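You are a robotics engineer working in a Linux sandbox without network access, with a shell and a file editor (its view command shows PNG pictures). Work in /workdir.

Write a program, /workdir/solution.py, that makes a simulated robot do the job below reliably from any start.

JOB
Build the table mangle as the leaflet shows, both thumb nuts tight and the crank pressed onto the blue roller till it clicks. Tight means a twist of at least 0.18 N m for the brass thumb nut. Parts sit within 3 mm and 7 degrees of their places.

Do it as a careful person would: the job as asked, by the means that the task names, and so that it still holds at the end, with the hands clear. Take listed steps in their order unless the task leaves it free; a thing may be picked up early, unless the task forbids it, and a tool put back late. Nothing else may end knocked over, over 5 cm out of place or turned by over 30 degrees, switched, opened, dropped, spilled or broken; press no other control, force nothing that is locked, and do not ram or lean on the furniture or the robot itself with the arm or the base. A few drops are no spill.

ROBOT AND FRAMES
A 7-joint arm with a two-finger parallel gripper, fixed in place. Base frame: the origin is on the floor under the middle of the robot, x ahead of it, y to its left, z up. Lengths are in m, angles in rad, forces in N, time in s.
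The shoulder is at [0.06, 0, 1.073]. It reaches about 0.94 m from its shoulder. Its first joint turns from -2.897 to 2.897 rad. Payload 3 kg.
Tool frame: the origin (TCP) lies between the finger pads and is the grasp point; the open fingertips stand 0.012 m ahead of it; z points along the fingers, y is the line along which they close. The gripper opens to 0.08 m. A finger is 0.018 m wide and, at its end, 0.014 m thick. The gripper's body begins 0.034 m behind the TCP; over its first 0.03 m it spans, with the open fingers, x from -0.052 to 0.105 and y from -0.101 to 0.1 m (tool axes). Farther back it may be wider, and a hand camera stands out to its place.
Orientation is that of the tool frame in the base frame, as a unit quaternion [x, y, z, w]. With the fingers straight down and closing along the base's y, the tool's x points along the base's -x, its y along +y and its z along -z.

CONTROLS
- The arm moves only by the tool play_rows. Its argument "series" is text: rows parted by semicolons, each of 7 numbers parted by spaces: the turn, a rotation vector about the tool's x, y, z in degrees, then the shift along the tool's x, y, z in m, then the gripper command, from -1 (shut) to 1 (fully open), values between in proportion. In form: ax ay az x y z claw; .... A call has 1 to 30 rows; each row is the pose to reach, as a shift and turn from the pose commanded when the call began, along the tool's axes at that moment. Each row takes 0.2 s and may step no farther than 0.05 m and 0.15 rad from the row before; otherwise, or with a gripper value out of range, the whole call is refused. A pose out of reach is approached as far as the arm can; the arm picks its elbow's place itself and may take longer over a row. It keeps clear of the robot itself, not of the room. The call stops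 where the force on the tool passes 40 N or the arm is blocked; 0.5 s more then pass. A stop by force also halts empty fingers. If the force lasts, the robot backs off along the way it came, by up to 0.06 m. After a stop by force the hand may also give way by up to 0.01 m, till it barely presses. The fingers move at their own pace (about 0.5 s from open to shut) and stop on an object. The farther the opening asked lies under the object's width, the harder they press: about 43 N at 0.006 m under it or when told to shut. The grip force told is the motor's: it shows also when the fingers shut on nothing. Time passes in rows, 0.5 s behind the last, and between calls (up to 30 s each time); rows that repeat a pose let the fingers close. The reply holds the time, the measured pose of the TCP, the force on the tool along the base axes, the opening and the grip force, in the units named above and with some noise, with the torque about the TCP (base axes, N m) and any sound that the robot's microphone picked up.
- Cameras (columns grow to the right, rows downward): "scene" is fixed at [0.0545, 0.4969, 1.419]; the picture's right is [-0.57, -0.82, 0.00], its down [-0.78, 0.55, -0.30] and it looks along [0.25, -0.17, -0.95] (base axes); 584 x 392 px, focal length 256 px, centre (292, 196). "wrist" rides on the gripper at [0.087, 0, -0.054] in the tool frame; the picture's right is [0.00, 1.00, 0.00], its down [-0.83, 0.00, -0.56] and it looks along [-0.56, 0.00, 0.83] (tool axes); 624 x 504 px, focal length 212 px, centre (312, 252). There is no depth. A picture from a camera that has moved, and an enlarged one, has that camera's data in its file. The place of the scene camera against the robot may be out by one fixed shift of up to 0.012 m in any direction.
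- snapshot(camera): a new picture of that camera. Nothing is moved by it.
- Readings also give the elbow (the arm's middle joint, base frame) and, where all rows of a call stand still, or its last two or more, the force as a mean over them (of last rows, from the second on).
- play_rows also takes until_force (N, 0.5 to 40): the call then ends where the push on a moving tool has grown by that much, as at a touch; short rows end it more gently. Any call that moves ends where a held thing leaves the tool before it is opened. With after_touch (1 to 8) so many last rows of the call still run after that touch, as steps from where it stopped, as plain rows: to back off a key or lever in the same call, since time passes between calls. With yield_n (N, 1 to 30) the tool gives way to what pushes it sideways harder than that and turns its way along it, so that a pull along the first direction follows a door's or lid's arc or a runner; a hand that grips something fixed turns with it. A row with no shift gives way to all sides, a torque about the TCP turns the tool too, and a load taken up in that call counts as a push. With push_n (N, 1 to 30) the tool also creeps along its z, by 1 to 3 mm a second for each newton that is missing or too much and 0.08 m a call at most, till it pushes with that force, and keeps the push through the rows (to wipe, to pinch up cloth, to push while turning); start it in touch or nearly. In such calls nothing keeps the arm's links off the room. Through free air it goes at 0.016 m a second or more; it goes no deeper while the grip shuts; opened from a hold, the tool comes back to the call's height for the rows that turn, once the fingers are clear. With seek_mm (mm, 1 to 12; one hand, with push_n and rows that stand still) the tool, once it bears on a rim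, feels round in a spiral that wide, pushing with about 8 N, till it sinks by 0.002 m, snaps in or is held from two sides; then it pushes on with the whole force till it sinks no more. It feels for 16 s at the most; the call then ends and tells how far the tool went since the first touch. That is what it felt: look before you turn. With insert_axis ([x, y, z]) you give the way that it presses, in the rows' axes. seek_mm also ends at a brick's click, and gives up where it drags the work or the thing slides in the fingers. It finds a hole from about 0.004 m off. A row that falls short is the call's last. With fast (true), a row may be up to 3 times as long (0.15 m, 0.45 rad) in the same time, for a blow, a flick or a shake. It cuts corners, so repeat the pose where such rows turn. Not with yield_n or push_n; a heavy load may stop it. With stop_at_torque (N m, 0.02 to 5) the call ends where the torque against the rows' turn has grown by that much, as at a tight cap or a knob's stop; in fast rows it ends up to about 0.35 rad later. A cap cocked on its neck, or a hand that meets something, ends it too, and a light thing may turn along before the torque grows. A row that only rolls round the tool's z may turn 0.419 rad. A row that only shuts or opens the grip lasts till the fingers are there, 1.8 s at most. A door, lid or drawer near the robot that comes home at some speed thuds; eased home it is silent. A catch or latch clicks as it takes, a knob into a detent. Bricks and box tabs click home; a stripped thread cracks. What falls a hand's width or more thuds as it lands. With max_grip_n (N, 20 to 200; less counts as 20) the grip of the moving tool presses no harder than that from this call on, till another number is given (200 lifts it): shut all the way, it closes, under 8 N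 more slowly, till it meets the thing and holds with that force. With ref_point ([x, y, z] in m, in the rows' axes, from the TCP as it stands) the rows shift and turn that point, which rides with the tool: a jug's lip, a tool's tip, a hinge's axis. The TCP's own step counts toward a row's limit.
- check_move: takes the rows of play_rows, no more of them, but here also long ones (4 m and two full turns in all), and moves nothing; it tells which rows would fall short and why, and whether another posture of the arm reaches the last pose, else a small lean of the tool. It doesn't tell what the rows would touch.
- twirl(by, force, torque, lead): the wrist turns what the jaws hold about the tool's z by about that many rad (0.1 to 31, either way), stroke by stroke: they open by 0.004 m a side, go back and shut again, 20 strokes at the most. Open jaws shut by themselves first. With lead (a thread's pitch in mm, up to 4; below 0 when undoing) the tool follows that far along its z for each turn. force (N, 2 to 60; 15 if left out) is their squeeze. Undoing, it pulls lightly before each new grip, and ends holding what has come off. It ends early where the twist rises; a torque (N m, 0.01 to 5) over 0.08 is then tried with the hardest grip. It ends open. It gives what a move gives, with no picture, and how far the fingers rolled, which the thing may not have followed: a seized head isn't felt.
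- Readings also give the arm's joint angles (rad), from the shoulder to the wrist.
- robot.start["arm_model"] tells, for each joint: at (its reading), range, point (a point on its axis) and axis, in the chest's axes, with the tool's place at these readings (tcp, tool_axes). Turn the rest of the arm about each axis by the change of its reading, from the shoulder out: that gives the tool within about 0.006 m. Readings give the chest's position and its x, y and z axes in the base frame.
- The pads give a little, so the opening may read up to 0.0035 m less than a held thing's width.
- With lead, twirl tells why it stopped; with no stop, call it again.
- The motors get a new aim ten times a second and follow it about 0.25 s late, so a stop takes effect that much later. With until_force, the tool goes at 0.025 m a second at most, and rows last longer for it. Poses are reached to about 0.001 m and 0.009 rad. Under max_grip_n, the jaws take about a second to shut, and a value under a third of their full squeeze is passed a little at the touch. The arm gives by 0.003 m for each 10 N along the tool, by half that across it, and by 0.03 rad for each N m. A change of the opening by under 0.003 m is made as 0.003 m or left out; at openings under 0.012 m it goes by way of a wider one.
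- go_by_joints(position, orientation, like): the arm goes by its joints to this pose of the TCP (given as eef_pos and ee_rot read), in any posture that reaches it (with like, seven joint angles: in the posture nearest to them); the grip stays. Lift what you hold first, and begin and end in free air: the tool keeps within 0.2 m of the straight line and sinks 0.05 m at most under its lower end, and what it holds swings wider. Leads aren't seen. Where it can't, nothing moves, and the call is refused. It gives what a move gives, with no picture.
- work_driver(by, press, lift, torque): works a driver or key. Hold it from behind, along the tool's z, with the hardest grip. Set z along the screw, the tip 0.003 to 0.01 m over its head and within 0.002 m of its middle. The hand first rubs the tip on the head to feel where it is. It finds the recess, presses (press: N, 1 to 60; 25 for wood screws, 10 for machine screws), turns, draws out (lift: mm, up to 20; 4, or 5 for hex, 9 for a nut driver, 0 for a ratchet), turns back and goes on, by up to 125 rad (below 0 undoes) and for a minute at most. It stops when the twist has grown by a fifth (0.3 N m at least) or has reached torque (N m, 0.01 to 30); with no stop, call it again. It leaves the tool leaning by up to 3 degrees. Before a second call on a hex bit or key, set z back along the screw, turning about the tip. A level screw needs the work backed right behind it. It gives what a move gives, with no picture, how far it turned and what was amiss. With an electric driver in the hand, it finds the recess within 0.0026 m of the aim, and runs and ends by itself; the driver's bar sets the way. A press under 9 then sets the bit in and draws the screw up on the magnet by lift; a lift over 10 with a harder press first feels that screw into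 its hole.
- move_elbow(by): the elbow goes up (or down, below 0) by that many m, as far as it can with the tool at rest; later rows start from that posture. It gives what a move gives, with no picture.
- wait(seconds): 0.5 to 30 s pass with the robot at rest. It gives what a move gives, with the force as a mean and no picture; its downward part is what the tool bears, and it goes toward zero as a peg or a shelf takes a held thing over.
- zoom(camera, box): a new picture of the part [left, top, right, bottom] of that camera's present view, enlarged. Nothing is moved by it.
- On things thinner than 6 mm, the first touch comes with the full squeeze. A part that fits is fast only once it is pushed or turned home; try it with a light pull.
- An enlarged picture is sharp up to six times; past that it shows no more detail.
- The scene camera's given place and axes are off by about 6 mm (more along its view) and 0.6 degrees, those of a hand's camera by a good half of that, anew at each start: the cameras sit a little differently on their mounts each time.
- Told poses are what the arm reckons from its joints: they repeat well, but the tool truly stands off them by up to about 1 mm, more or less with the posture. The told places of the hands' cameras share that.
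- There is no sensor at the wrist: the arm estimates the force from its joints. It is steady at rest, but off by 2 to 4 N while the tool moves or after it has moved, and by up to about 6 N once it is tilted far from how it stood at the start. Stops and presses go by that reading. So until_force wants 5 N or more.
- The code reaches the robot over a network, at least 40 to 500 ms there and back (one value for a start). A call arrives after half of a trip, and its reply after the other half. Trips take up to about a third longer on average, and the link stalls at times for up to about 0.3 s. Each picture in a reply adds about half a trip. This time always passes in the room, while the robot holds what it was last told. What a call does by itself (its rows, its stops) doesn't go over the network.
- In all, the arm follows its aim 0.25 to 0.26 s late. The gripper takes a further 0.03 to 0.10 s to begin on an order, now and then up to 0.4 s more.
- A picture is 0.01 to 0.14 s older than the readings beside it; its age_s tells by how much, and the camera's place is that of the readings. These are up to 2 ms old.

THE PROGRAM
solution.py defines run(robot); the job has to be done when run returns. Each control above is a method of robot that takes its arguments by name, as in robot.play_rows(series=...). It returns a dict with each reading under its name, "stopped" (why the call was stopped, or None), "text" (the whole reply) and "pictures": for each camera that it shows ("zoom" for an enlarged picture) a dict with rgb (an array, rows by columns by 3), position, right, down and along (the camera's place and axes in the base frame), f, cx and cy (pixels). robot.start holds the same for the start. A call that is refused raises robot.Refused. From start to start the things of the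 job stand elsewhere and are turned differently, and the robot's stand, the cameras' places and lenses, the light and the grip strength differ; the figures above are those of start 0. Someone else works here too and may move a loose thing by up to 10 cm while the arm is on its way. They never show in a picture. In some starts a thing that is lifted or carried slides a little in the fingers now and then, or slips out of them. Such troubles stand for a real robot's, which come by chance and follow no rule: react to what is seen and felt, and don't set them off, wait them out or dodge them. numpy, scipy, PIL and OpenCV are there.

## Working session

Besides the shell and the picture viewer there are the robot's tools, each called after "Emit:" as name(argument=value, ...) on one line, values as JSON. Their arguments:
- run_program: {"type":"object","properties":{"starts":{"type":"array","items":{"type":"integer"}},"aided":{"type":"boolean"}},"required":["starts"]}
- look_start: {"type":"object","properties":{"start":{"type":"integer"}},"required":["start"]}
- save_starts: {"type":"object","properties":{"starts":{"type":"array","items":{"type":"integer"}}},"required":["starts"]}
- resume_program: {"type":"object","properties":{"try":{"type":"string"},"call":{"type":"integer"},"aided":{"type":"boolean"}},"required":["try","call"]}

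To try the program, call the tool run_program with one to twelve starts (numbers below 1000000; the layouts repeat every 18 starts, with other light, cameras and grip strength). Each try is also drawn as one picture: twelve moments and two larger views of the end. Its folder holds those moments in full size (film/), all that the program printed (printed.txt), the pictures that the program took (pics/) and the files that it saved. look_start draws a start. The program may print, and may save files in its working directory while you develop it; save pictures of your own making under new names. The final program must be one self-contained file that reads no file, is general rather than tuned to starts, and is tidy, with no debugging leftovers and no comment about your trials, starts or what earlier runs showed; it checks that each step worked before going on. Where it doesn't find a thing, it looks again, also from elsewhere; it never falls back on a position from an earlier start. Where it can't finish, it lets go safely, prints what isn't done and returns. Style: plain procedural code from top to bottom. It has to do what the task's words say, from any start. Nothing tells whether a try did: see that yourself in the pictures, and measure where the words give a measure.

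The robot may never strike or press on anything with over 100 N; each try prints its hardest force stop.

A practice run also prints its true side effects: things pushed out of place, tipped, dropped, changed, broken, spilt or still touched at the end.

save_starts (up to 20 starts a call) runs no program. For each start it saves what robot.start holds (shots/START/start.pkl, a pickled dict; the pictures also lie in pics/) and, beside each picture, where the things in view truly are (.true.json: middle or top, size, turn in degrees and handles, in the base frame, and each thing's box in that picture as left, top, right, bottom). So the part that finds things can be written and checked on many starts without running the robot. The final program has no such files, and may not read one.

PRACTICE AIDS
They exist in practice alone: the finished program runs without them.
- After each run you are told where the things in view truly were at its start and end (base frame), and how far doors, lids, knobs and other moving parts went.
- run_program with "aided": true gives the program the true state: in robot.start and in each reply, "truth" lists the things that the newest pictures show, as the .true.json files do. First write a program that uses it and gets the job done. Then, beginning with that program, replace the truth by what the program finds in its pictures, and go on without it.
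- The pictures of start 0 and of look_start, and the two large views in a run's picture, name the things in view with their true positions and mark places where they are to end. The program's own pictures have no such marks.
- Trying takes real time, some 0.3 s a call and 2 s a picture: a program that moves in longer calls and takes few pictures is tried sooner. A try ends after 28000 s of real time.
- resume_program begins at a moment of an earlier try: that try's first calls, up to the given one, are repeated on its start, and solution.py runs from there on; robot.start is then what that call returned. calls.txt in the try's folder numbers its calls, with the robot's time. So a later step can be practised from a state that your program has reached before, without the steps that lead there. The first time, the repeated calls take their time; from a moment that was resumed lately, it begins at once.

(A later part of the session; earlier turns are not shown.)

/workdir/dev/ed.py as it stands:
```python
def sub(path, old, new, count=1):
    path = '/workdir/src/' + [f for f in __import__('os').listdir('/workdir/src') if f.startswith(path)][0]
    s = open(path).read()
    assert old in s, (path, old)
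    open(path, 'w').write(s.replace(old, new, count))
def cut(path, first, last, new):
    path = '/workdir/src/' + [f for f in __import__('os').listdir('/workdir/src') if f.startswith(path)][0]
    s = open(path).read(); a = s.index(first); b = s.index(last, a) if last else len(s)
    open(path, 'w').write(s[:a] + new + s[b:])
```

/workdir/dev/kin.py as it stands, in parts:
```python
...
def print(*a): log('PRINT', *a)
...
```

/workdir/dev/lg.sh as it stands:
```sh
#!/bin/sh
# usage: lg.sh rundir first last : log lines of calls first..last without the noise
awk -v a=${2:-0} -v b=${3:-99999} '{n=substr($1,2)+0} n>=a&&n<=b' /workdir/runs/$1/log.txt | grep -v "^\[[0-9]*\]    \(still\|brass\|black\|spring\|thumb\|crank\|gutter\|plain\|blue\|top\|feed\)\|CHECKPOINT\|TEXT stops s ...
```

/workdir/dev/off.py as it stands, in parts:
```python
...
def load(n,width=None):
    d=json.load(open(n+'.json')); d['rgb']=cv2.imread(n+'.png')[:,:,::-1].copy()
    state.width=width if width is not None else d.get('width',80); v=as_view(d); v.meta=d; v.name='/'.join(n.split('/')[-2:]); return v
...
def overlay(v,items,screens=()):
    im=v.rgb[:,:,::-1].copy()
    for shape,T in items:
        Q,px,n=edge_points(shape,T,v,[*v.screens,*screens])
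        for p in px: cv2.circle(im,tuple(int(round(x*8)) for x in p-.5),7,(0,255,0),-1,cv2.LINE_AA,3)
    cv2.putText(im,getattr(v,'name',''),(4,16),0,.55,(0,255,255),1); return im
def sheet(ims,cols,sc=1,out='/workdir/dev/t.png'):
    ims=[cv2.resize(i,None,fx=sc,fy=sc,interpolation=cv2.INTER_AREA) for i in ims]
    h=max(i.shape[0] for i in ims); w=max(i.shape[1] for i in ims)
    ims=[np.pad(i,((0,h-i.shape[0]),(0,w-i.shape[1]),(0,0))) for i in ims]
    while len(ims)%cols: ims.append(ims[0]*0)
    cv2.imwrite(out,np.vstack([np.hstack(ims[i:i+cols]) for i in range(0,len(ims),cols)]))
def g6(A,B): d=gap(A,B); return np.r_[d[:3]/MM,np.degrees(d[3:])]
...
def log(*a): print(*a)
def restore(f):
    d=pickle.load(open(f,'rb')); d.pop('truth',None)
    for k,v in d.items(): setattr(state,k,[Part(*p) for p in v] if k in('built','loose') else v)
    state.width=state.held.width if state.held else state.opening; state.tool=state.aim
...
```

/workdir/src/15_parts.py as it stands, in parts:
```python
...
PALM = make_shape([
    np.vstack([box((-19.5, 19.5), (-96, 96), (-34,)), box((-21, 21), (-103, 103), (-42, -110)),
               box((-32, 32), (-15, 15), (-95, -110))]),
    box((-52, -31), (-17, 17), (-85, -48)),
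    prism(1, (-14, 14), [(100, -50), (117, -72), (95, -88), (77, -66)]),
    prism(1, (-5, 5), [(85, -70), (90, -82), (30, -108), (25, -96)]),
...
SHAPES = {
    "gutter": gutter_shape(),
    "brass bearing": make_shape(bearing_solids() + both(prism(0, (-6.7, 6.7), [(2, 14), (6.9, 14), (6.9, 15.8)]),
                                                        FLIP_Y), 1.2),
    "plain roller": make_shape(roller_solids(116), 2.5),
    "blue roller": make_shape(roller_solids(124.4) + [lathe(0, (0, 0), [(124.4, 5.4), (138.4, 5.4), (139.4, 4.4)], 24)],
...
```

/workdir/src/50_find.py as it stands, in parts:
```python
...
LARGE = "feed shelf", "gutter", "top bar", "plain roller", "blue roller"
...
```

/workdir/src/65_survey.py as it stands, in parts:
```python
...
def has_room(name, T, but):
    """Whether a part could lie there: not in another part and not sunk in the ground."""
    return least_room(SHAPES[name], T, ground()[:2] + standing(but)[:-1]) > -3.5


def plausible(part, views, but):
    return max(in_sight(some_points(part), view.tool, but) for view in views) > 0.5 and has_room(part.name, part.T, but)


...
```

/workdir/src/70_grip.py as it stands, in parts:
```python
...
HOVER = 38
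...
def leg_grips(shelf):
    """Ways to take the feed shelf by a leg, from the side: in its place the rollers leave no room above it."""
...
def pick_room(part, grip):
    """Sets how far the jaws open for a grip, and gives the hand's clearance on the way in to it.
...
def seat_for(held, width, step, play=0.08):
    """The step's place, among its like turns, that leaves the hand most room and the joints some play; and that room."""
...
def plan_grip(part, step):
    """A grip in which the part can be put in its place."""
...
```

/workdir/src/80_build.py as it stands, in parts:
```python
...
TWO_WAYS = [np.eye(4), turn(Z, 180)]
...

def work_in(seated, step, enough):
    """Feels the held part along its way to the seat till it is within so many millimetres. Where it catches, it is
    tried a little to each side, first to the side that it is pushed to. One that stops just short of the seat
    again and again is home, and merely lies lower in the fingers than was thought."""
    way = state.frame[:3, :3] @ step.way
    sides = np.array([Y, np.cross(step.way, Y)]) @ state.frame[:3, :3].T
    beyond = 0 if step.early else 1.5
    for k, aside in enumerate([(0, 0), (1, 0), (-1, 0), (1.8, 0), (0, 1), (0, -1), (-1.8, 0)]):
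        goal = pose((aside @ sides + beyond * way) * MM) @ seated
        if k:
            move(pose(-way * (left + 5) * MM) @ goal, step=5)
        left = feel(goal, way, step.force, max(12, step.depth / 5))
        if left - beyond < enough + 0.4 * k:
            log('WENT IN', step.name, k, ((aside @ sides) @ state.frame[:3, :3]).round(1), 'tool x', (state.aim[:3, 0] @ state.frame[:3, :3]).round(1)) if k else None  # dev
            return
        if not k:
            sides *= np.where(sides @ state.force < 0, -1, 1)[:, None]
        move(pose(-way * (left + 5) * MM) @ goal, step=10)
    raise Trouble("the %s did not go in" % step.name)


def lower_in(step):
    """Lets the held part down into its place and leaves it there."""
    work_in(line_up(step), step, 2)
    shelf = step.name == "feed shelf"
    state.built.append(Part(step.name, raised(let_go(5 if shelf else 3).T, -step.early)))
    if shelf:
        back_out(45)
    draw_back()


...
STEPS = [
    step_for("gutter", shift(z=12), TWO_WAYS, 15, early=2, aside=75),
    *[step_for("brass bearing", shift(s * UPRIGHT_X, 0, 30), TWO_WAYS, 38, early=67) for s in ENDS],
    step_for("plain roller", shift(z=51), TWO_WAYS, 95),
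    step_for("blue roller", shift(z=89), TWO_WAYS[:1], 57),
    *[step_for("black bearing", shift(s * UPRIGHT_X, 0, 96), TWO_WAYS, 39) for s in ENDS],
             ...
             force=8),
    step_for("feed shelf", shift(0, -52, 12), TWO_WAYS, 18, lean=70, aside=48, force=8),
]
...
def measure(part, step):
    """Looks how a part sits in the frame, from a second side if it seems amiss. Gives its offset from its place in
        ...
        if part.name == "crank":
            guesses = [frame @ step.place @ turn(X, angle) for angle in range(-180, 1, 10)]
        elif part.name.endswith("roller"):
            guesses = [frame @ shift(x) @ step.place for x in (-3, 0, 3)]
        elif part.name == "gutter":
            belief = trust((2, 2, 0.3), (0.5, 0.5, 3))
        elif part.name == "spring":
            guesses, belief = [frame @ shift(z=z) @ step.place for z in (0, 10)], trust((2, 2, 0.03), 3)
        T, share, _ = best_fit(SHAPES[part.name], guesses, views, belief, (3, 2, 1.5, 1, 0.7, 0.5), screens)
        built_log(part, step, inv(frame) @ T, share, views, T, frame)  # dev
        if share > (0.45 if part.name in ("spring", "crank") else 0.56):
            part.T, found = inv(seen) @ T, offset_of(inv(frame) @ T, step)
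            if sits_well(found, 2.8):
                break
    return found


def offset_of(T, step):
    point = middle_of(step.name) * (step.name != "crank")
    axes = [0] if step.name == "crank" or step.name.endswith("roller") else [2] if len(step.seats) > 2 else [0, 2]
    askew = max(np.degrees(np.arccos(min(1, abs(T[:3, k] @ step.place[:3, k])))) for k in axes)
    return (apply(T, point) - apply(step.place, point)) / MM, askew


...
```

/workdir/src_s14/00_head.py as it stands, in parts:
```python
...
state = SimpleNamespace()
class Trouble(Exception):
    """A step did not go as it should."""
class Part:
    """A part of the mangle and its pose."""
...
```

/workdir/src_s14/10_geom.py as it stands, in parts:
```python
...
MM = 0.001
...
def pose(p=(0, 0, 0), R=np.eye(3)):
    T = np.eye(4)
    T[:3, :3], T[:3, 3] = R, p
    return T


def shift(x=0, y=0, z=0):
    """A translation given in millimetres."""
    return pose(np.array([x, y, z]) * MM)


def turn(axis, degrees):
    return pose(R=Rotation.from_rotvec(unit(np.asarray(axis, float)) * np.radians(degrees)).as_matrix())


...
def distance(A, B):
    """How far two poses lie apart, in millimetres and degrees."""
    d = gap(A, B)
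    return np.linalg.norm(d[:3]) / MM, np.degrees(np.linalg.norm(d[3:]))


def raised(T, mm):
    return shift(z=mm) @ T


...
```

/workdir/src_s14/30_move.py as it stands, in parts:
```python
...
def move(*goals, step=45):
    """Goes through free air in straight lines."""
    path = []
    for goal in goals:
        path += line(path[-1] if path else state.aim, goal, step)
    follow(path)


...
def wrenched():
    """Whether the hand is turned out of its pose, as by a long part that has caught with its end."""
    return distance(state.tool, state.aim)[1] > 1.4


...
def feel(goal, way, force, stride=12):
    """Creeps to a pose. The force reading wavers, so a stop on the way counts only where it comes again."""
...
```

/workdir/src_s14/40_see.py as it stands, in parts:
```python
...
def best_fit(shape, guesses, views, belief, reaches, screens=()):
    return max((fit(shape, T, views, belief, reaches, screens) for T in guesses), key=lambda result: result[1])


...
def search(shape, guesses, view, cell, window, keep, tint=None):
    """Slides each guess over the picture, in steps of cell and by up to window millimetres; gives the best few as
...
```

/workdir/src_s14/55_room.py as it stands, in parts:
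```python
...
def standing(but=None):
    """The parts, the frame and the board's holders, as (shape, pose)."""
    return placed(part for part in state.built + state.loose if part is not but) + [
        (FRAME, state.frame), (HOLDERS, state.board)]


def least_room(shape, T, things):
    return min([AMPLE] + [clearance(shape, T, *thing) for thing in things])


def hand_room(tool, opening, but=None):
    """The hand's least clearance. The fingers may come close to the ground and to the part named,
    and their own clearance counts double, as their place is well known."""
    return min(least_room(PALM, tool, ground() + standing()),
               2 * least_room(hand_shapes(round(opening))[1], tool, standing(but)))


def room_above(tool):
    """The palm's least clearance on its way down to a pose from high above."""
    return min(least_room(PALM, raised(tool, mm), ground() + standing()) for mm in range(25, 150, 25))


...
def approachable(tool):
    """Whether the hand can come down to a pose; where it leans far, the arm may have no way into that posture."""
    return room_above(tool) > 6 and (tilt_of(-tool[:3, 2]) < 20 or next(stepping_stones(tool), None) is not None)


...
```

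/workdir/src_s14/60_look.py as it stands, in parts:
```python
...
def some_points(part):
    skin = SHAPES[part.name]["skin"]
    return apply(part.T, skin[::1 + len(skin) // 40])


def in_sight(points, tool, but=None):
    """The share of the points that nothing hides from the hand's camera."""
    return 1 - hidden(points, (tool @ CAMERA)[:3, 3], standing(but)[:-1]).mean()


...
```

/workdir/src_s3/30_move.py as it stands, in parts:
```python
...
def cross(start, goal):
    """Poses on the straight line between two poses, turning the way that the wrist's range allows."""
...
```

```bash
cd /workdir; grep -h "WENT IN" runs/0[34]*/log.txt | sed 's/^\[[0-9]*\] WENT IN //; s/tool x.*//; s/-0\. /0. /g; s/-0\.\]/0.]/g; s/  */ /g; s/\[ /[/' | sort | uniq -c; echo; grep -h "TROUBLE" runs/04*/log.txt | sed 's/^\[[0-9]*\] //' | sort | uniq -c | sort -rn; for f in runs/0[34]*/log.txt; do awk -v f=$f '/===== 9/{on=1} /===== 10/{exit} on&&/feel 3[5-9]\./{print f, $0}' $f; done | sed 's/stopped in row .*tool  /STOP /; s/runs.//; s/.log.txt//' | cut -c1-150 | awk '$6>1.5'
```

```text
      1 black bearing 1 [0. 1. 0.] 
      2 black bearing 2 [0. -1. 0.] 
      1 black bearing 3 [0. -1.8 0. ] 
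      1 blue roller 2 [0. 1. 0.] 
      4 brass bearing 1 [0. -1. 0.] 
      1 brass bearing 2 [0. -1. 0.] 
      1 crank 1 [0. -1. 0.] 
      1 crank 3 [0. -1.8 0. ] 
      2 crank 4 [0. 0. -1.] 
      1 crank 5 [0. 0. -1.] 
      4 feed shelf 1 [0. -1. 0.] 
      4 feed shelf 2 [0. -1. 0.] 
      1 feed shelf 2 [0. 1. 0.] 
      1 feed shelf 3 [0. -1.8 0. ] 
      1 gutter 2 [0. 1. 0.] 
      1 gutter 4 [1. 0. 0.] 
      3 spring 1 [0. -1. 0.] 
      1 spring 2 [0. -1. 0.] 
      1 spring 2 [0. 1. 0.] 
      1 spring 3 [0. 1.8 0. ] 
      1 spring 5 [-1. 0. 0.] 
      1 spring 6 [0. 1.8 0. ] 
      1 top bar 2 [0. 1. 0.] 

      8 TROUBLE the gutter did not go in
      8 TROUBLE the brass bearing has slipped out of the fingers
      8 TROUBLE no plain roller was found
      8 TROUBLE no brass bearing was found
      6 TROUBLE the gutter is no longer where it was
      3 TROUBLE the top bar did not go in
      3 TROUBLE the thumb nut has slipped out of the fingers
      3 TROUBLE the spring has slipped out of the fingers
      3 TROUBLE the spring did not go in
      3 TROUBLE the gutter has slipped out of the fingers
      2 TROUBLE the hand has no room to put the plain roller in as it holds it
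      2 TROUBLE the hand has no room to put the gutter in as it holds it
      2 TROUBLE the hand has no room to put the feed shelf in as it holds it
      2 TROUBLE the hand has no room to put the crank in as it holds it
      2 TROUBLE the gutter met something in front of its place
      2 TROUBLE the feed shelf has slipped out of the fingers
      1 TROUBLE the top bar has slipped out of the fingers
      1 TROUBLE the thumb nut is no longer where it was
      1 TROUBLE the jaws did not close on the part as they should
      1 TROUBLE the gutter does not sit as it should
      1 TROUBLE the crank has slipped out of the fingers
      1 TROUBLE the crank did not go in
      1 TROUBLE the black bearing has slipped out of the fingers
      1 TROUBLE no clear way was found
030_start13 [352] feel 37.3 left 1.9 F [1.5 1.3 0.7] None [ 0.  -0.1  1.9  0.1 -0.   0.2]
030_start7 [381] feel 37.0 left 1.9 F [ 0.2 -0.5  1.9] None [ 0.6 -0.1  1.9 -0.2 -0.1  0.1]
033_start58 [424] feel 38.0 left 2.3 F [ 1.7 -0.8  4.1] None [-0.4  0.5  2.3  0.1 -0.2  0.1]
034_start58 [490] feel 37.6 left 2.6 F [-1.2 -1.7  4. ] None [-0.2  0.3  2.6 -0.2  0.  -0.1]
035_start84 [391] feel 38.5 left 2.0 F [-1.4 -1.2  3.5] None [-0.1  0.1  2.   0.  -0.1  0. ]
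036_start72 [457] feel 38.2 left 1.7 F [1.2 1.5 3.5] None [-0.  -0.1  1.7 -0.1 -0.1 -0.1]
036_start82 [495] feel 37.9 left 1.7 F [-1.4 -1.7  2.4] None [ 0.   0.6  1.7 -0.2 -0.   0.2]
036_start83 [617] feel 37.0 left 1.9 F [-0.3  0.  -1.2] STOP [ 0.   0.3  1.9 -0.1  0.  -0.1]
037_start102 [417] feel 37.0 left 2.2 F [ 1.7 -0.2  2.1] None [-0.1  0.3  2.2  0.1 -0.2 -0.2]
037_start105 [393] feel 37.8 left 2.0 F [-0.2  1.4  2. ] None [ 0.2  0.4  2.   0.   0.  -0. ]
037_start107 [366] feel 38.0 left 2.0 F [-1.9  0.8  3.8] None [ 0.4 -0.2  2.   0.2 -0.2  0.2]
037_start92 [427] feel 37.7 left 1.9 F [-1.2 -0.2  3.6] None [-0.1  0.7  1.9  0.1 -0.   0.1]
037_start96 [363] feel 38.8 left 2.4 F [-0.6 -3.1  2.5] None [ 0.3  0.7  2.4 -0.  -0.   0.1]
041_start108 [388] feel 38.1 left 1.8 F [ 1.3 -0.6  2.3] None [ 0.3  0.3  1.8  0.  -0.   0.2]
041_start109 [430] feel 36.9 left 1.9 F [0.8 1.4 0.2] None [-0.1 -0.4  1.9  0.2  0.  -0.1]
041_start111 [387] feel 38.0 left 26.0 F [ 0.5  0.2 -3.1] STOP [ 0.1  0.7 26.   0.4 -0.3  0.1]
041_start111 [442] feel 38.4 left 25.8 F [ 1.1  1.2 -1.3] STOP [ 0.3  0.4 25.8  0.4 -0.1 -0.1]
041_start111 [514] feel 37.7 left 6.3 F [ 1.8  0.1 -3.5] STOP [ 0.   0.4  6.3 -0.  -0.1 -0.2]
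041_start111 [558] feel 38.1 left 1.6 F [ 2.8  2.2 -0.8] None [ 0.1  0.2  1.6  0.2  0.1 -0.1]
041_start112 [418] feel 37.5 left 1.9 F [-2.2 -0.8  5.3] None [-0.3 -0.2  1.9  0.2 -0.   0.1]
041_start113 [664] feel 37.0 left 1.9 F [ 0.3 -1.1 -0.2] None [ 0.1  0.1  1.9 -0.1  0.1 -0. ]
041_start117 [390] feel 37.2 left 1.7 F [-0.1 -0.9  0.8] None [ 0.5  0.5  1.7 -0.   0.  -0.1]
041_start118 [413] feel 38.1 left 1.8 F [-1.3  0.8  2.8] None [-0.   0.4  1.8 -0.1 -0.1 -0. ]
041_start120 [452] feel 37.5 left 2.2 F [-0.1 -2.2  0.7] None [ 0.2  0.6  2.2  0.2 -0.1 -0.1]
041_start121 [376] feel 38.2 left 2.0 F [0.7 0.1 4.1] None [ 0.1  0.2  2.  -0.   0.1 -0.1]
041_start122 [408] feel 37.6 left 1.7 F [ 0.8 -1.1  1.3] None [-0.1  0.5  1.7  0.1  0.1 -0.1]
041_start124 [407] feel 38.0 left 1.8 F [-0.3 -0.2  2.7] None [ 0.1  0.3  1.8 -0.1 -0.  -0.1]
042_start115 [497] feel 37.2 left 3.3 F [-0.2 -1.1  4.7] None [-0.2  0.   3.3 -0.2  0.1 -0.2]
042_start125 [421] feel 38.4 left 2.4 F [-0.1 -2.4  0.2] STOP [-0.1  0.3  2.4  0.  -0.1 -0.1]
042_start127 [456] feel 37.2 left 2.3 F [-1.6 -2.6  1. ] None [-0.   0.4  2.3 -0.2 -0.2  0.2]
042_start130 [400] feel 37.1 left 1.9 F [1.5 1.3 1. ] None [-0.2  0.3  1.9 -0.1 -0.1 -0.1]
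042_start131 [420] feel 38.3 left 1.8 F [-1.3  0.2  2. ] None [ 0.3  0.3  1.8 -0.   0.1 -0.1]
042_start132 [413] feel 37.7 left 2.1 F [-0.7  0.4  1.9] None [-0.1 -0.2  2.1  0.   0.1  0.1]
042_start134 [432] feel 37.7 left 2.1 F [-2.1 -1.2  4.1] None [-0.1  0.3  2.1  0.2 -0.2  0.1]
042_start135 [464] feel 37.8 left 4.1 F [-1.9 -1.8  2.8] None [ 0.1  0.5  4.1  0.1 -0.  -0.1]
048_start128 [712] feel 37.7 left 2.5 F [0.2 2.9 3.6] None [-0.7  0.3  2.5 -0.1 -0.2  0.1]
049_start10 [436] feel 38.1 left 2.0 F [ 0.3 -1.   2.6] None [ 0.2 -0.1  2.  -0.   0.   0.4]
049_start1003 [453] feel 38.1 left 1.9 F [-0.9  0.5  0. ] None [-0.1 -0.3  1.9  0.1 -0.1  0. ]
049_start1013 [461] feel 37.3 left 2.4 F [-0.5  0.5  3.7] None [-0.1  0.3  2.4 -0.   0.5  0.2]
049_start1034 [455] feel 38.5 left 2.2 F [-1.1 -2.   4.8] None [-0.2  0.4  2.2  0.1 -0.  -0.2]
049_start1036 [415] feel 37.7 left 2.1 F [-2.5 -2.2  3.9] None [-0.3  0.6  2.1 -0.2  0.1 -0.1]
049_start1043 [376] feel 38.2 left 1.8 F [1.  1.8 3. ] None [-0.1  0.7  1.8  0.   0.1 -0.2]
049_start1065 [469] feel 37.6 left 2.0 F [-0.7 -0.2 -1.5] STOP [-0.1  0.   2.   0.  -0.   0.1]
049_start1076 [450] feel 37.1 left 1.9 F [-2.2 -1.5  1.5] None [-0.3  0.1  1.9  0.2 -0.1 -0.1]
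049_start1078 [424] feel 37.5 left 1.6 F [ 0.1 -0.9  0.2] None [-0.   0.4  1.6 -0.1 -0.1 -0.1]
049_start133 [463] feel 38.0 left 2.0 F [-0.3 -1.7  2.7] None [ 0.3  0.4  2.  -0.1  0.1 -0.1]
049_start5 [437] feel 38.2 left 2.5 F [-1.6 -2.   5. ] None [-0.2  0.3  2.5  0.   0.2  0.3]
```

```bash
cd /workdir; grep "^13[5-8] " runs/049_start1048/replies.txt | cut -c1-200; sh dev/lg.sh 049_start1076 0 2000 170 | grep -B8 -A6 "jaws did not"
```

```text
135 zoom {'camera': 'wrist', 'box': [255, 286, 373, 381]} 
136 play_rows {} t: 319.8 | eef_pos: [0.1686, 0.3168, 0.7805] | ee_rot: [0.893, -0.449, -0.002, -0.001] | ft_force: [0.5, -0.8, 0.0] | ft_torque: [0.0, 0.08, 0.03] | grip_width: 0.0275 | finger_force:
137 play_rows {} t: 329.6 | eef_pos: [0.1799, 0.3199, 0.8206] | ee_rot: [0.833, -0.553, -0.003, -0.003] | ft_force: [0.1, -0.2, -0.6] | ft_torque: [0.1, 0.06, 0.11] | grip_width: 0.0 | finger_force: 3
138 play_rows {} t: 334.1 | eef_pos: [0.5538, 0.1847, 1.0083] | ee_rot: [-0.376, 0.91, -0.065, -0.161] | ft_force: [0.3, 0.7, 0.2] | ft_torque: [-0.08, 0.09, -0.02] | grip_width: 0.08 | finger_force: 
[333] ===== 7 spring
[337] match spring 0.96 [-171.  -63.   12.] lean 0 truth spring T0 [-0.6  1.  -0.5]
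[341] match feed shelf 0.93 [-133. -260.   27.] lean 0 truth feed shelf T0 [ 0.3 -0.1 -1.2]
[341] grip spring [ 0  0 21] [0. 1. 0.] tilt 0 31.2
[344] hover fit 0.84 [ 0.3 -0.6 -0.1 -0.6 -0.7  0. ]
[346] feel 30.0 left -0.7 F [-3.1  0.5  1.1] None [-0.9  0.6 -0.7 -0.   0.1 -0.1]
[347]    TEXT stopped in row 1: the force on the tool passed its limit at 40 N (the readings are from after the stop); the commanded pose is now the measured one
[347] gripped w 26.9 of 17.2 F [-1.4 -0.2 -0.3] [-0.5  0.5 -0.6  0.   0.1 -0.1]
[348] TROUBLE the jaws did not close on the part as they should
[355] frame in survey 0.87 [ 0.2 -0.2 -0.1  0.  -0.   0. ]
[355] survey, large done; missing []
[355] survey done; missing []
[359] match spring 0.97 [-171.  -62.   12.] lean 1 truth spring T0 [-0.3  0.5 -0.5]
[363] match feed shelf 0.94 [-133. -260.   27.] lean 0 truth feed shelf T0 [ 0.6 -0.1 -1.2]
[363] grip spring [ 0  0 21] [0.92 0.38 0.  ] tilt 0 31.2
```

```bash
cd /workdir; grep -l "passed its limit" runs/0[34]*/log.txt | while read f; do echo "== $f"; grep -B3 -A1 "passed its limit" $f | grep -v "CHECKPOINT" | cut -c1-190; done; grep -h "hardest" runs/0[34]*/replies.txt | sed 's/.*hardest at \([0-9]*\) N.*/\1/' | sort -n | uniq -c | tail -12
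```

```text
== runs/033_start65/log.txt
[135] match brass bearing 0.86 [ -33. -296.    4.] lean 26 truth brass bearing T23 [0.4 0.4 0.8]
[135] grip brass bearing [0 0 7] [1. 0. 0.] tilt 10 37
[138] hover fit 0.87 [ 0.2 -0.2 -0.8 -0.4 -0.   0.7]
[140]    TEXT stops so far: 1, the hardest at 40 N | stopped in row 8: the force on the tool passed its limit at 40 N (the readings are from after the stop); the commanded pose is now the me
[140] feel 30.0 left 2.6 F [-0.4 -1.2  1.4] stopped in row 8: the force on the tool  [ 0.5  0.6  2.6  0.  -0.2  0.2]
--
[149]    TEXT stops so far: 1, the hardest at 40 N
[150] hover fit 0.87 [-0.1 -0.1 -1.  -0.5 -0.2  0.5]
[151]    TEXT stops so far: 1, the hardest at 40 N
[152]    TEXT stops so far: 2, the hardest at 40 N | stopped in row 8: the force on the tool passed its limit at 40 N (the readings are from after the stop); the commanded pose is now the me
[152] feel 30.0 left 3.2 F [ 1.2 -0.9  2.8] stopped in row 8: the force on the tool  [ 0.4  0.4  3.2  0.2 -0.2  0.1]
--
[197]    TEXT stops so far: 2, the hardest at 40 N
[198] hover fit 0.92 [ 0.2 -0.2 -0.3  0.2  0.  -0.3]
[199]    TEXT stops so far: 2, the hardest at 40 N
[200]    TEXT stops so far: 3, the hardest at 40 N | stopped in row 8: the force on the tool passed its limit at 40 N (the readings are from after the stop); the commanded pose is now the me
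[200] feel 30.0 left 3.7 F [ 0.  -0.5  1.9] stopped in row 8: the force on the tool  [ 0.2  0.1  3.7  0.1 -0.2 -0.1]
--
[221]    TEXT stops so far: 3, the hardest at 40 N
[222] hover fit 0.93 [-0.1  0.3 -0.8  0.   0.2 -0.2]
[223]    TEXT stops so far: 3, the hardest at 40 N
[224]    TEXT stops so far: 4, the hardest at 40 N | stopped in row 8: the force on the tool passed its limit at 40 N (the readings are from after the stop); the commanded pose is now the me
[224] feel 30.0 left 2.8 F [-0.7 -0.7  2.1] stopped in row 8: the force on the tool  [ 0.8  0.2  2.8 -0.1 -0.2 -0.1]
== runs/036_start77/log.txt
[265] grip black bearing [ 0.  0. 28.] [1. 0. 0.] tilt -10 23
[267] hover fit 0.98 [-0.6 -0.1  0.1  0.3  0.4  0.4]
[269] feel 30.0 left -0.4 F [ 3.1 -1.1  1.7] None [ 0.2  1.1 -0.4  0.3 -0.1 -0.3]
[270]    TEXT stops so far: 1, the hardest at 40 N | stopped in row 1: the force on the tool passed its limit at 40 N (the readings are from after the stop); the commanded pose is now the me
[270] gripped w 11.8 of 9.0 F [ 1.4 -0.9  1. ] [ 0.9  1.3  0.6  0.6 -0.2 -0.1]
== runs/036_start83/log.txt
[512] match spring 0.76 [-332. -298.   -1.] lean 88 truth spring T90 [-0.8 -0.3 -0.8]
[512] grip spring [ 0  0 18] [0. 1. 0.] tilt 46 31.6
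[514] hover fit 0.87 [ 0.3  0.2 -0.  -1.  -1.   0.4]
[516]    TEXT stops so far: 1, the hardest at 40 N | stopped in row 8: the force on the tool passed its limit at 40 N (the readings are from after the stop); the commanded pose is now the me
[516] feel 30.0 left 0.4 F [-3.8  2.5  0.4] stopped in row 8: the force on the tool  [-0.5 -0.3  0.4 -0.2 -0.2 -0.1]
== runs/038_start98/log.txt
[674] match feed shelf 0.85 [ 11. -69.  22.] lean 59 truth feed shelf T58 [-1.  -1.  -0.6]
[674] grip feed shelf [65  0 25] [1. 0. 0.] tilt -25 30
[676] hover fit 0.71 [ 0.8  0.4 -0.1 -0.1 -0.1 -0.5]
[677]    TEXT stopped in row 2: the force on the tool passed its limit at 40 N (the readings are from after the stop); the commanded pose is now the measured one
[677] TROUBLE a move was cut short: stopped in row 2: the force on the tool passed its limit at 40 N (the readings are from after the stop); the commanded pose is now the measured one
== runs/041_start115/log.txt
[76] frame here 0.80 [-0.2 -1.1  0.1  0.   0.   0.1]
[84] feel 75.0 left -0.1 F [ 0.1  0.5 -1.4] None [-0.   0.1  0.4  0.   0.  -0. ]
[85] frame here 0.86 [-0.1 -1.7  0.   0.2  0.1 -0. ]
[88]    TEXT stopped in row 3: the force on the tool passed its limit at 40 N (the readings are from after the stop); the commanded pose is now the measured one
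[88] feel 26.3 left 3.7 F [ 0.5 -0.5  0.4] stopped in row 3: the force on the tool  [ 0.1  0.6  3.7 -0.3  0.   0.1]
--
[140] feel 0.0 left 4.2 F [ 3.  -1.5  4.8] None [ 0.6  1.3  4.2  0.1  0.1 -0. ]
[143] feel 9.2 left 4.2 F [-1.  -2.4  6.9] None [ 0.4  0.2  4.2 -0.1  0.1 -0.2]
[143] feel 0.0 left 4.2 F [-1.  -2.4  6.9] None [ 0.4  0.2  4.2 -0.1  0.1 -0.2]
[146]    TEXT stopped in row 3: the force on the tool passed its limit at 40 N (the readings are from after the stop); the commanded pose is now the measured one
[146] feel 9.2 left 4.3 F [ 0.6 -1.4 -0.2] stopped in row 3: the force on the tool  [ 0.4  0.3  4.3  0.1  0.2 -0.2]
--
[205] feel -0.0 left 3.2 F [ 1.  -0.9  5.1] None [ 0.6  0.2  3.2 -0.  -0.1 -0.1]
[208] feel 8.2 left 3.3 F [0.5 0.4 6.7] None [ 0.5  0.6  3.3 -0.  -0.1 -0.1]
[208] feel 0.0 left 3.3 F [0.5 0.4 6.7] None [ 0.5  0.6  3.3 -0.  -0.1 -0.1]
[211]    TEXT stopped in row 3: the force on the tool passed its limit at 40 N (the readings are from after the stop); the commanded pose is now the measured one
[211] feel 8.3 left 3.3 F [ 1.6 -0.3 -0.5] stopped in row 3: the force on the tool  [-0.2  1.4  3.3  0.1 -0.2  0.1]
--
[258] TROUBLE the gutter did not go in
[259] put down gutter [ 130.63 -226.32   17.86] tilt 8 lean 0
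[262]    TEXT stopped in row 5: the force on the tool passed its limit at 40 N (the readings are from after the stop); the commanded pose is now the measured one
[262] feel 20.0 left 1.8 F [ 1.3 -1.4  0.9] stopped in row 5: the force on the tool  [-0.2  2.2  1.8 -0.  -0.2  0.4]
--
[345] feel 75.0 left 28.6 F [ 1.8 -1.3 -1. ] stopped in row 3: the force on the tool  [ -0.1 -28.6   0.5   0.1   0.1  -0. ]
[348] feel 28.6 left 0.0 F [ 0.6 -0.1 -1.6] None [-0.1 -0.  -0.3  0.1  0.1 -0. ]
[349] frame here 0.82 [ 0.2 -1.4  0.3  0.3  0.1  0.1]
[352]    TEXT stopped in row 3: the force on the tool passed its limit at 40 N (the readings are from after the stop); the commanded pose is now the measured one
[352] feel 26.4 left 4.1 F [-0.4 -1.2 -1.8] stopped in row 3: the force on the tool  [-0.3  0.8  4.1 -0.1  0.1 -0.1]
--
[356] feel 0.0 left 4.0 F [ 0.1 -0.9  5.6] None [-0.3  1.1  4.  -0.4  0.1 -0. ]
[359]    TEXT stopped in row 3: the force on the tool changed by as much as was asked; the commanded pose now lies on the row's line, as far along as the tool got
[359] feel 9.0 left 7.0 F [ 2.  -0.2 -1.4] stopped in row 3: the force on the tool  [-0.7  0.2  7.  -0.1  0.1 -0.1]
[360]    TEXT stopped in row 2: the force on the tool passed its limit at 52 N (the readings are from after the stop); the commanded pose is now the measured one
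[360] feel 7.0 left 4.2 F [ 1.7 -1.4  0.8] stopped in row 2: the force on the tool  [-0.7  0.4  4.2 -0.2  0.1 -0.1]
--
[371] feel 4.0 left 4.0 F [-2.3 -0.1  7.3] None [-0.3  0.5  4.  -0.4  0.1 -0. ]
[374]    TEXT stopped in row 3: the force on the tool changed by as much as was asked; the commanded pose now lies on the row's line, as far along as the tool got
[374] feel 9.0 left 7.2 F [ 1.2 -0.7 -1.1] stopped in row 3: the force on the tool  [-0.6 -0.4  7.2 -0.4  0.3 -0. ]
[375]    TEXT stopped in row 2: the force on the tool passed its limit at 40 N (the readings are from after the stop); the commanded pose is now the measured one
[375] feel 7.2 left 4.0 F [ 1.  -1.4 -2.2] stopped in row 2: the force on the tool  [-0.4 -0.8  4.  -0.4  0.3 -0.1]
--
[419] feel 0.0 left 2.7 F [-1.  -2.6  4.3] None [-1.  -0.3  2.7 -0.2  0.2 -0.1]
[422] feel 7.7 left 2.8 F [ 1.7 -2.8  5.6] None [-0.8  1.   2.8 -0.2  0.1  0.2]
[422] feel 0.0 left 2.8 F [ 1.7 -2.8  5.6] None [-0.8  1.   2.8 -0.2  0.1  0.2]
[425]    TEXT stopped in row 2: the force on the tool passed its limit at 40 N (the readings are from after the stop); the commanded pose is now the measured one
[425] feel 7.8 left 2.6 F [ 0.2 -0.3 -0.3] stopped in row 2: the force on the tool  [-0.7 -0.3  2.6 -0.3  0.3 -0.1]
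== runs/042_start132/log.txt
[389] grip top bar [ 0.  0. 22.] [0. 1. 0.] tilt 26 27.8
[392] hover fit 0.96 [-0.1 -0.  -0.2 -0.1  0.1  0. ]
[394] feel 30.0 left 0.6 F [-1.1 -0.9  0.6] None [-0.7  0.9  0.6  0.1  0.3  0.1]
[395]    TEXT stopped in row 1: the force on the tool passed its limit at 54 N (the readings are from after the stop); the commanded pose is now the measured one
[395] gripped w 14.0 of 13.8 F [-1.1 -0.1  0.8] [-0.3  0.9  0.1 -0.1 -0.3  0. ]
== runs/049_start1076/log.txt
[341] grip spring [ 0  0 21] [0. 1. 0.] tilt 0 31.2
[344] hover fit 0.84 [ 0.3 -0.6 -0.1 -0.6 -0.7  0. ]
[346] feel 30.0 left -0.7 F [-3.1  0.5  1.1] None [-0.9  0.6 -0.7 -0.   0.1 -0.1]
[347]    TEXT stopped in row 1: the force on the tool passed its limit at 40 N (the readings are from after the stop); the commanded pose is now the measured one
[347] gripped w 26.9 of 17.2 F [-1.4 -0.2 -0.3] [-0.5  0.5 -0.6  0.   0.1 -0.1]
   1364 40
    113 52
    221 54
```

```bash
cd /workdir; cat dev/resume.sh dev/ed.py dev/build.sh; cat dev/off.py; python - <<'E'
import glob,re,collections, numpy as np
rows=collections.defaultdict(list)
for f in sorted(glob.glob('runs/04*/log.txt')):
    step=None; armed=False; last=None
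    for l in open(f):
        m=re.search(r'===== \d+ (.*)',l)
        if m: step=m.group(1)
        if 'frame here' in l: armed=True
        if ' grip ' in l or 'put down' in l: armed=False
        m=re.search(r'feel (\S+) left (\S+) F .*\[([^\]]*)\]$',l)
        if m and armed:
            g=np.array(m.group(3).split(),float)
            if float(m.group(2))<4: rows[step].append(np.linalg.norm(g[3:]))
for k,v in rows.items(): print(k,len(v),np.sort(v)[-6:].round(1))
E
```

```text
#!/bin/sh
# usage: resume.sh checkpoint.pkl extra.py
cd /workdir; cp="$1"; shift; cat src/[0-8]*.py dev/devlib.py "$@" > solution.py; echo "CP = '$(base64 -w0 $cp)'" >> solution.py; python -c "import solution"
def sub(path, old, new, count=1):
    path = '/workdir/src/' + [f for f in __import__('os').listdir('/workdir/src') if f.startswith(path)][0]
    s = open(path).read()
    assert old in s, (path, old)
    open(path, 'w').write(s.replace(old, new, count))
def cut(path, first, last, new):
    path = '/workdir/src/' + [f for f in __import__('os').listdir('/workdir/src') if f.startswith(path)][0]
    s = open(path).read(); a = s.index(first); b = s.index(last, a) if last else len(s)
    open(path, 'w').write(s[:a] + new + s[b:])
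#!/bin/sh
cd /workdir; cat src/[0-8]*.py dev/devlib.py "$@" > solution.py; python -c "import solution"; python -m pyflakes solution.py 2>/dev/null | grep -v "imported but"
import sys,json,glob,os,time,pickle
for f in sorted(glob.glob('/workdir/src/[0-8]*.py')): exec(compile(open(f).read(),f,'exec'))
np.set_printoptions(precision=2,suppress=True,linewidth=190)
_s=pickle.load(open('/workdir/shots/0/start.pkl','rb'))
state.arm={k:np.array(v) for k,v in _s['arm_model'].items()}; state.arm['chest']=np.array(_s['chest position']); state.shoulder=state.arm['chest']+state.arm['point'][0]
state.mount=np.eye(4); state.focal=212; state.leaflet=[]
def load(n,width=None):
    d=json.load(open(n+'.json')); d['rgb']=cv2.imread(n+'.png')[:,:,::-1].copy()
    state.width=width if width is not None else d.get('width',80); v=as_view(d); v.meta=d; v.name='/'.join(n.split('/')[-2:]); return v
def true_frame(d):
    f=[t for t in json.load(open(d+'/truth.json')) if 'frame' in t['name']][0]
    return pose([*f['centre'][:2],.729])@turn(Z,f['yaw'])@shift(0,9,0)
def use(d):
    state.mount,state.frame=np.load(f'/workdir/dev/cal/{os.path.basename(d)}.npy')
def overlay(v,items,screens=()):
    im=v.rgb[:,:,::-1].copy()
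    for shape,T in items:
        Q,px,n=edge_points(shape,T,v,[*v.screens,*screens])
        for p in px: cv2.circle(im,tuple(int(round(x*8)) for x in p-.5),7,(0,255,0),-1,cv2.LINE_AA,3)
    cv2.putText(im,getattr(v,'name',''),(4,16),0,.55,(0,255,255),1); return im
def sheet(ims,cols,sc=1,out='/workdir/dev/t.png'):
    ims=[cv2.resize(i,None,fx=sc,fy=sc,interpolation=cv2.INTER_AREA) for i in ims]
    h=max(i.shape[0] for i in ims); w=max(i.shape[1] for i in ims)
    ims=[np.pad(i,((0,h-i.shape[0]),(0,w-i.shape[1]),(0,0))) for i in ims]
    while len(ims)%cols: ims.append(ims[0]*0)
    cv2.imwrite(out,np.vstack([np.hstack(ims[i:i+cols]) for i in range(0,len(ims),cols)]))
def g6(A,B): d=gap(A,B); return np.r_[d[:3]/MM,np.degrees(d[3:])]
NAME={'mangle gutter':'gutter','drive roller':'blue roller','coil spring':'spring','mangle top bar':'top bar','brass thumb nut':'thumb nut','black roller crank':'crank'}
def truths(d):
    out=[]
    for t in json.load(open(d+'/truth.json')):
        n=NAME.get(t['name'],t['name'])
        if n in SHAPES: out.append((n,np.array(t['centre']),t))
    return out
def mosaic(d,i):
    a,b=load(f'{d}/survey{i}0'),load(f'{d}/survey{i}1'); f=a.f*.75
    def span(v): return (np.array([[0,0],[624,504]])-v.centre)/v.f
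    lo=np.minimum(span(a)[0],span(b)[0]); hi=np.maximum(span(a)[1],span(b)[1]); lo[0]=max(span(a)[0,0],span(b)[0,0]); hi[0]=min(span(a)[1,0],span(b)[1,0])
    size=((hi-lo)*f).astype(int); g=np.stack(np.meshgrid(np.arange(size[0]),np.arange(size[1])),-1)+.5; flat=g/f+lo
    im=sample(a.rgb,flat*a.f+a.centre); pb=flat*b.f+b.centre; m=inside(b,pb,0)&~inside(a,flat*a.f+a.centre,0); im[m]=sample(b.rgb,pb)[m]
    state.width=80; v=as_view(dict(a.meta,rgb=im,f=f,cx=-lo[0]*f,cy=-lo[1]*f)); v.name=f'{d[-2:]}/{i}'; return v
def log(*a): print(*a)
def restore(f):
    d=pickle.load(open(f,'rb')); d.pop('truth',None)
    for k,v in d.items(): setattr(state,k,[Part(*p) for p in v] if k in('built','loose') else v)
    state.width=state.held.width if state.held else state.opening; state.tool=state.aim
def paths(f):
    for l in open(f):
        q0,aim,ser,q1=json.loads(l); aim=np.array(aim)
        rows=[np.array(r.split(),float) for r in ser.split(';')]
        yield np.array(q0),[aim@pose(r[3:6],Rotation.from_rotvec(np.radians(r[:3])).as_matrix()) for r in rows],np.array(q1)
def seen_log(*a): pass
def show(*a): pass
def keep_views(*a): pass
def built_log(*a): pass
def checkpoint(*a): pass
def zoom_file(run, call):
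    zs=[int(l.split()[0]) for l in open(f'{run}/replies.txt') if l.split()[1]=='zoom']
    return sorted(glob.glob(f'{run}/pics/*zoom*.png'),key=lambda f:int(os.path.basename(f).split('_')[0]))[zs.index(call)][:-4]
feed shelf 83 [0.4 0.4 0.5 0.5 0.5 1.7]
gutter 145 [0.6 0.6 0.7 0.7 0.9 0.9]
brass bearing 69 [0.4 0.4 0.4 0.4 0.4 0.4]
plain roller 34 [0.3 0.4 0.4 0.4 0.6 0.6]
blue roller 33 [0.3 0.3 0.3 0.3 0.3 0.5]
black bearing 83 [0.4 0.4 0.4 0.5 0.5 0.7]
spring 101 [0.4 0.4 0.4 0.5 0.6 0.6]
top bar 80 [0.4 0.4 0.4 0.5 0.5 0.7]
thumb nut 60 [0.4 0.4 0.4 0.5 0.5 0.5]
crank 67 [0.5 0.5 0.5 0.5 0.5 0.5]
```

```bash
cd /workdir; cp -r src src_s15; python - <<'E'
exec(open('dev/ed.py').read())
sub('30','return distance(state.tool, state.aim)[1] > 1.4','return distance(state.tool, state.aim)[1] > 1.15')
cut('80','def work_in','def lower_in','''def work_in(seated, step, enough):
    """Feels the held part along its way to the seat till it is within so many millimetres. Where it catches, it is
    tried a little to each side, first to the side that it is pushed to; a long part is first drawn clear, as it may
    hang on its far end. One that stops just short of the seat again and again is home, and merely lies lower in the
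    fingers than was thought."""
    way = state.frame[:3, :3] @ step.way
    sides = np.array([Y, np.cross(step.way, Y)]) @ state.frame[:3, :3].T
    beyond = 0 if step.early else 1.5
    for k, aside in enumerate([(0, 0), (1, 0), (-1, 0), (1.8, 0), (0, 1), (0, -1), (-1.8, 0)]):
        goal = pose((aside @ sides + beyond * way) * MM) @ seated
        if k:
            move(pose(-way * back * MM) @ goal, step=5)
        left = feel(goal, way, step.force, max(12, step.depth / 5))
        if left - beyond < enough + 0.4 * k and not wrenched():
            log('WENT IN', step.name, k, ((aside @ sides) @ state.frame[:3, :3]).round(1), 'tool x', (state.aim[:3, 0] @ state.frame[:3, :3]).round(1)) if k else None  # dev
            return
        if not k:
            sides *= np.where(sides @ state.force < 0, -1, 1)[:, None]
        back = 5 + max(left, step.depth if step.name in LARGE else 0)
        move(pose(-way * back * MM) @ goal, step=10)
    raise Trouble("the %s did not go in" % step.name)


''')
sub('80','shift(0, -52, 12), TWO_WAYS','shift(0, -52.5, 12), TWO_WAYS')
sub('80','''        T, share, _ = best_fit(SHAPES[part.name], guesses, views, belief, (3, 2, 1.5, 1, 0.7, 0.5), screens)
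''','''        shape, reaches = SHAPES[part.name], (3, 2, 1.5, 1, 0.7, 0.5)
        T, share, _ = best_fit(shape, guesses, views, belief, reaches, screens)
        if share < 0.65 and part.name in ("top bar", "feed shelf"):
            caught = [raised(frame @ step.place, z) @ turn(Z, yaw) @ turn(Y, pitch)
                      for z in (6, 12, 18) for yaw in (-3, 0, 3) for pitch in (-6, -3, 0, 3, 6)]
            T, share, _ = best_fit(shape, [T] + caught, views, belief, reaches, screens)
''')
sub('65','''    return max(in_sight(some_points(part), view.tool, but) for view in views) > 0.5 and has_room(part.name, part.T, but)
''','''    """Whether a match shows in the views and could lie there. Where it was expected it may well sit on a pin."""
    expected = but and max(distance(part.T, but.T)) < 5
    shows = max(in_sight(some_points(part), view.tool, but) for view in views) > 0.5
    return shows and (expected or has_room(part.name, part.T, but))
''')
E
cat > dev/sh1.py <<'E'
exec(open('/workdir/dev/off.py').read())
R='runs/049_start133'
restore(R+'/cp651.pkl'); state.joints=np.array([0.014, 0.278, 0.065, 2.307, -0.042, 0.557, 0.108])
step=STEPS[13]; part=Part('feed shelf',state.frame@step.place); state.built.append(part)
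seq=iter([[load(f'{R}/sits{c}_{i}') for i in (0,1)] for c in (641,645,734,738)])
look_at=lambda *a: next(seq)
ims=[]
def built_log(part,step,rel,share,views,T,frame):
    print('%.2f'%share, offset_of(rel,step), g6(rel,step.place)); ims.append(overlay(views[0],[(SHAPES[part.name],T)]))
print(measure(part,step)); P=part.T; part.T=state.frame@step.place
print(measure(part,step)); sheet(ims,2,.8)
part.T=P; state.built.remove(part); state.loose.append(part); state.failed=[]
g=plan_grip(part,step); print(g and (g.point,g.opening,pick_room(part,g)))
if g:
    for mm in 0,10,20,30,38: print(mm,least_room(PALM,raised(g.tool,mm),standing(part)), least_room(SHAPES[part.name],raised(part.T,mm),standing(part)))
E
python dev/sh1.py
```

```text
0.51 (array([-1.96,  0.9 , 11.01]), np.float64(4.7057268633866185)) [ 0.28  1.03 11.1   0.24 -4.61  0.94]
0.51 (array([-5.01,  1.31,  6.18]), np.float64(2.791557612224262)) [-3.84  2.01  6.21  1.42 -2.4   0.58]
None
0.51 (array([-1.83,  0.58, 10.96]), np.float64(4.616101561171167)) [ 0.38  0.57 11.05 -0.04 -4.55  0.8 ]
0.69 (array([-1.88,  0.34, 13.99]), np.float64(5.814302098608749)) [ 0.66 -0.9  14.14 -2.66 -5.17  2.3 ]
(array([-1.88,  0.34, 13.99]), np.float64(5.814302098608749))
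None
```

View /workdir/dev/t.png

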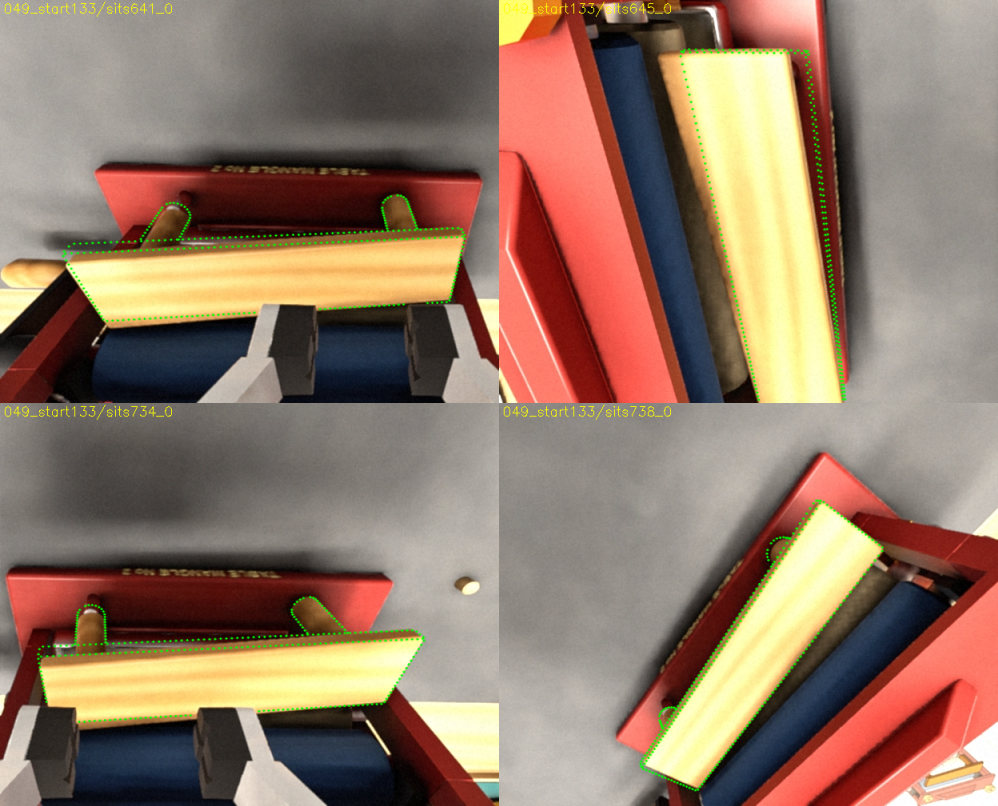

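```bash
cd /workdir; python - <<'E'
exec(open('dev/ed.py').read())
sub('80','''                      for z in (6, 12, 18) for yaw in (-3, 0, 3) for pitch in (-6, -3, 0, 3, 6)]
''','''                      for z in (6, 10, 14, 18) for yaw in range(-6, 7, 2) for pitch in range(-6, 7, 2)]
            caught = [slid for _, slid in search(shape, caught, views[0], 1.5, 10, 12)]
''')
E
cat >> dev/sh1.py <<'E'
for g in leg_grips(part):
    tools = [pose(g.back * mm * MM) @ g.tool for mm in (0, 6, 12, 21, 30, HOVER)]
    print(g.point, '%.0f'%g.cost, pick_room(part,g), [round(hand_room(t,30,part),1) for t in tools], room_above(tools[-1]), approachable(tools[-1]), seat_for(g.held,g.width,step)[1], [round(least_room(PALM,raised(g.tool,mm),standing(part)),1) for mm in (0,10,20,30,38)])
E
python dev/sh1.py
```

```text
0.93 (array([-2.2 ,  2.35, 11.55]), np.float64(5.871629483035918)) [ 0.42  2.22 11.67 -0.39 -5.39  2.33]
0.90 (array([-2.54,  2.39, 10.83]), np.float64(5.818036812657212)) [ 0.15  1.57 10.98 -1.79 -5.5   1.89]
(array([-2.54,  2.39, 10.83]), np.float64(5.818036812657212))
0.94 (array([-2.11,  2.53, 11.48]), np.float64(5.830047538614438)) [ 0.47  2.46 11.6  -0.26 -5.28  2.47]
0.87 (array([-2.78,  2.54, 10.95]), np.float64(6.147243166737139)) [ 0.06  2.2  11.09 -0.79 -5.82  1.99]
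(array([-2.78,  2.54, 10.95]), np.float64(6.147243166737139))
None
[65.  0. 29.] 1 0 [np.float64(-18.9), np.float64(-15.6), np.float64(-12.3), np.float64(-6.0), np.float64(1.8), np.float64(8.7)] 21.45037608422455 True -1 [np.float64(-18.9), np.float64(-11.3), np.float64(-3.0), np.float64(4.8), np.float64(11.0)]
[-65.   0.  29.] 1 1.718352048746312 [np.float64(1.7), np.float64(7.7), np.float64(11.9), np.float64(16.1), 30, 30] 30 True -1 [np.float64(16.5), np.float64(22.0), np.float64(27.4), np.float64(27.4), np.float64(24.5)]
[-65.   0.  27.] 14 2.941281874930062 [np.float64(3.2), np.float64(7.1), np.float64(10.1), np.float64(16.7), np.float64(27.5), 30] 30 True -1 [np.float64(17.1), np.float64(21.2), np.float64(28.0), 30, 30]
[65.  0. 27.] 15 0 [np.float64(-6.2), np.float64(-0.2), np.float64(5.6), np.float64(13.9), np.float64(19.7), np.float64(21.9)] 30 True -1 [np.float64(-6.2), np.float64(-1.1), np.float64(3.7), np.float64(7.4), np.float64(13.3)]
```

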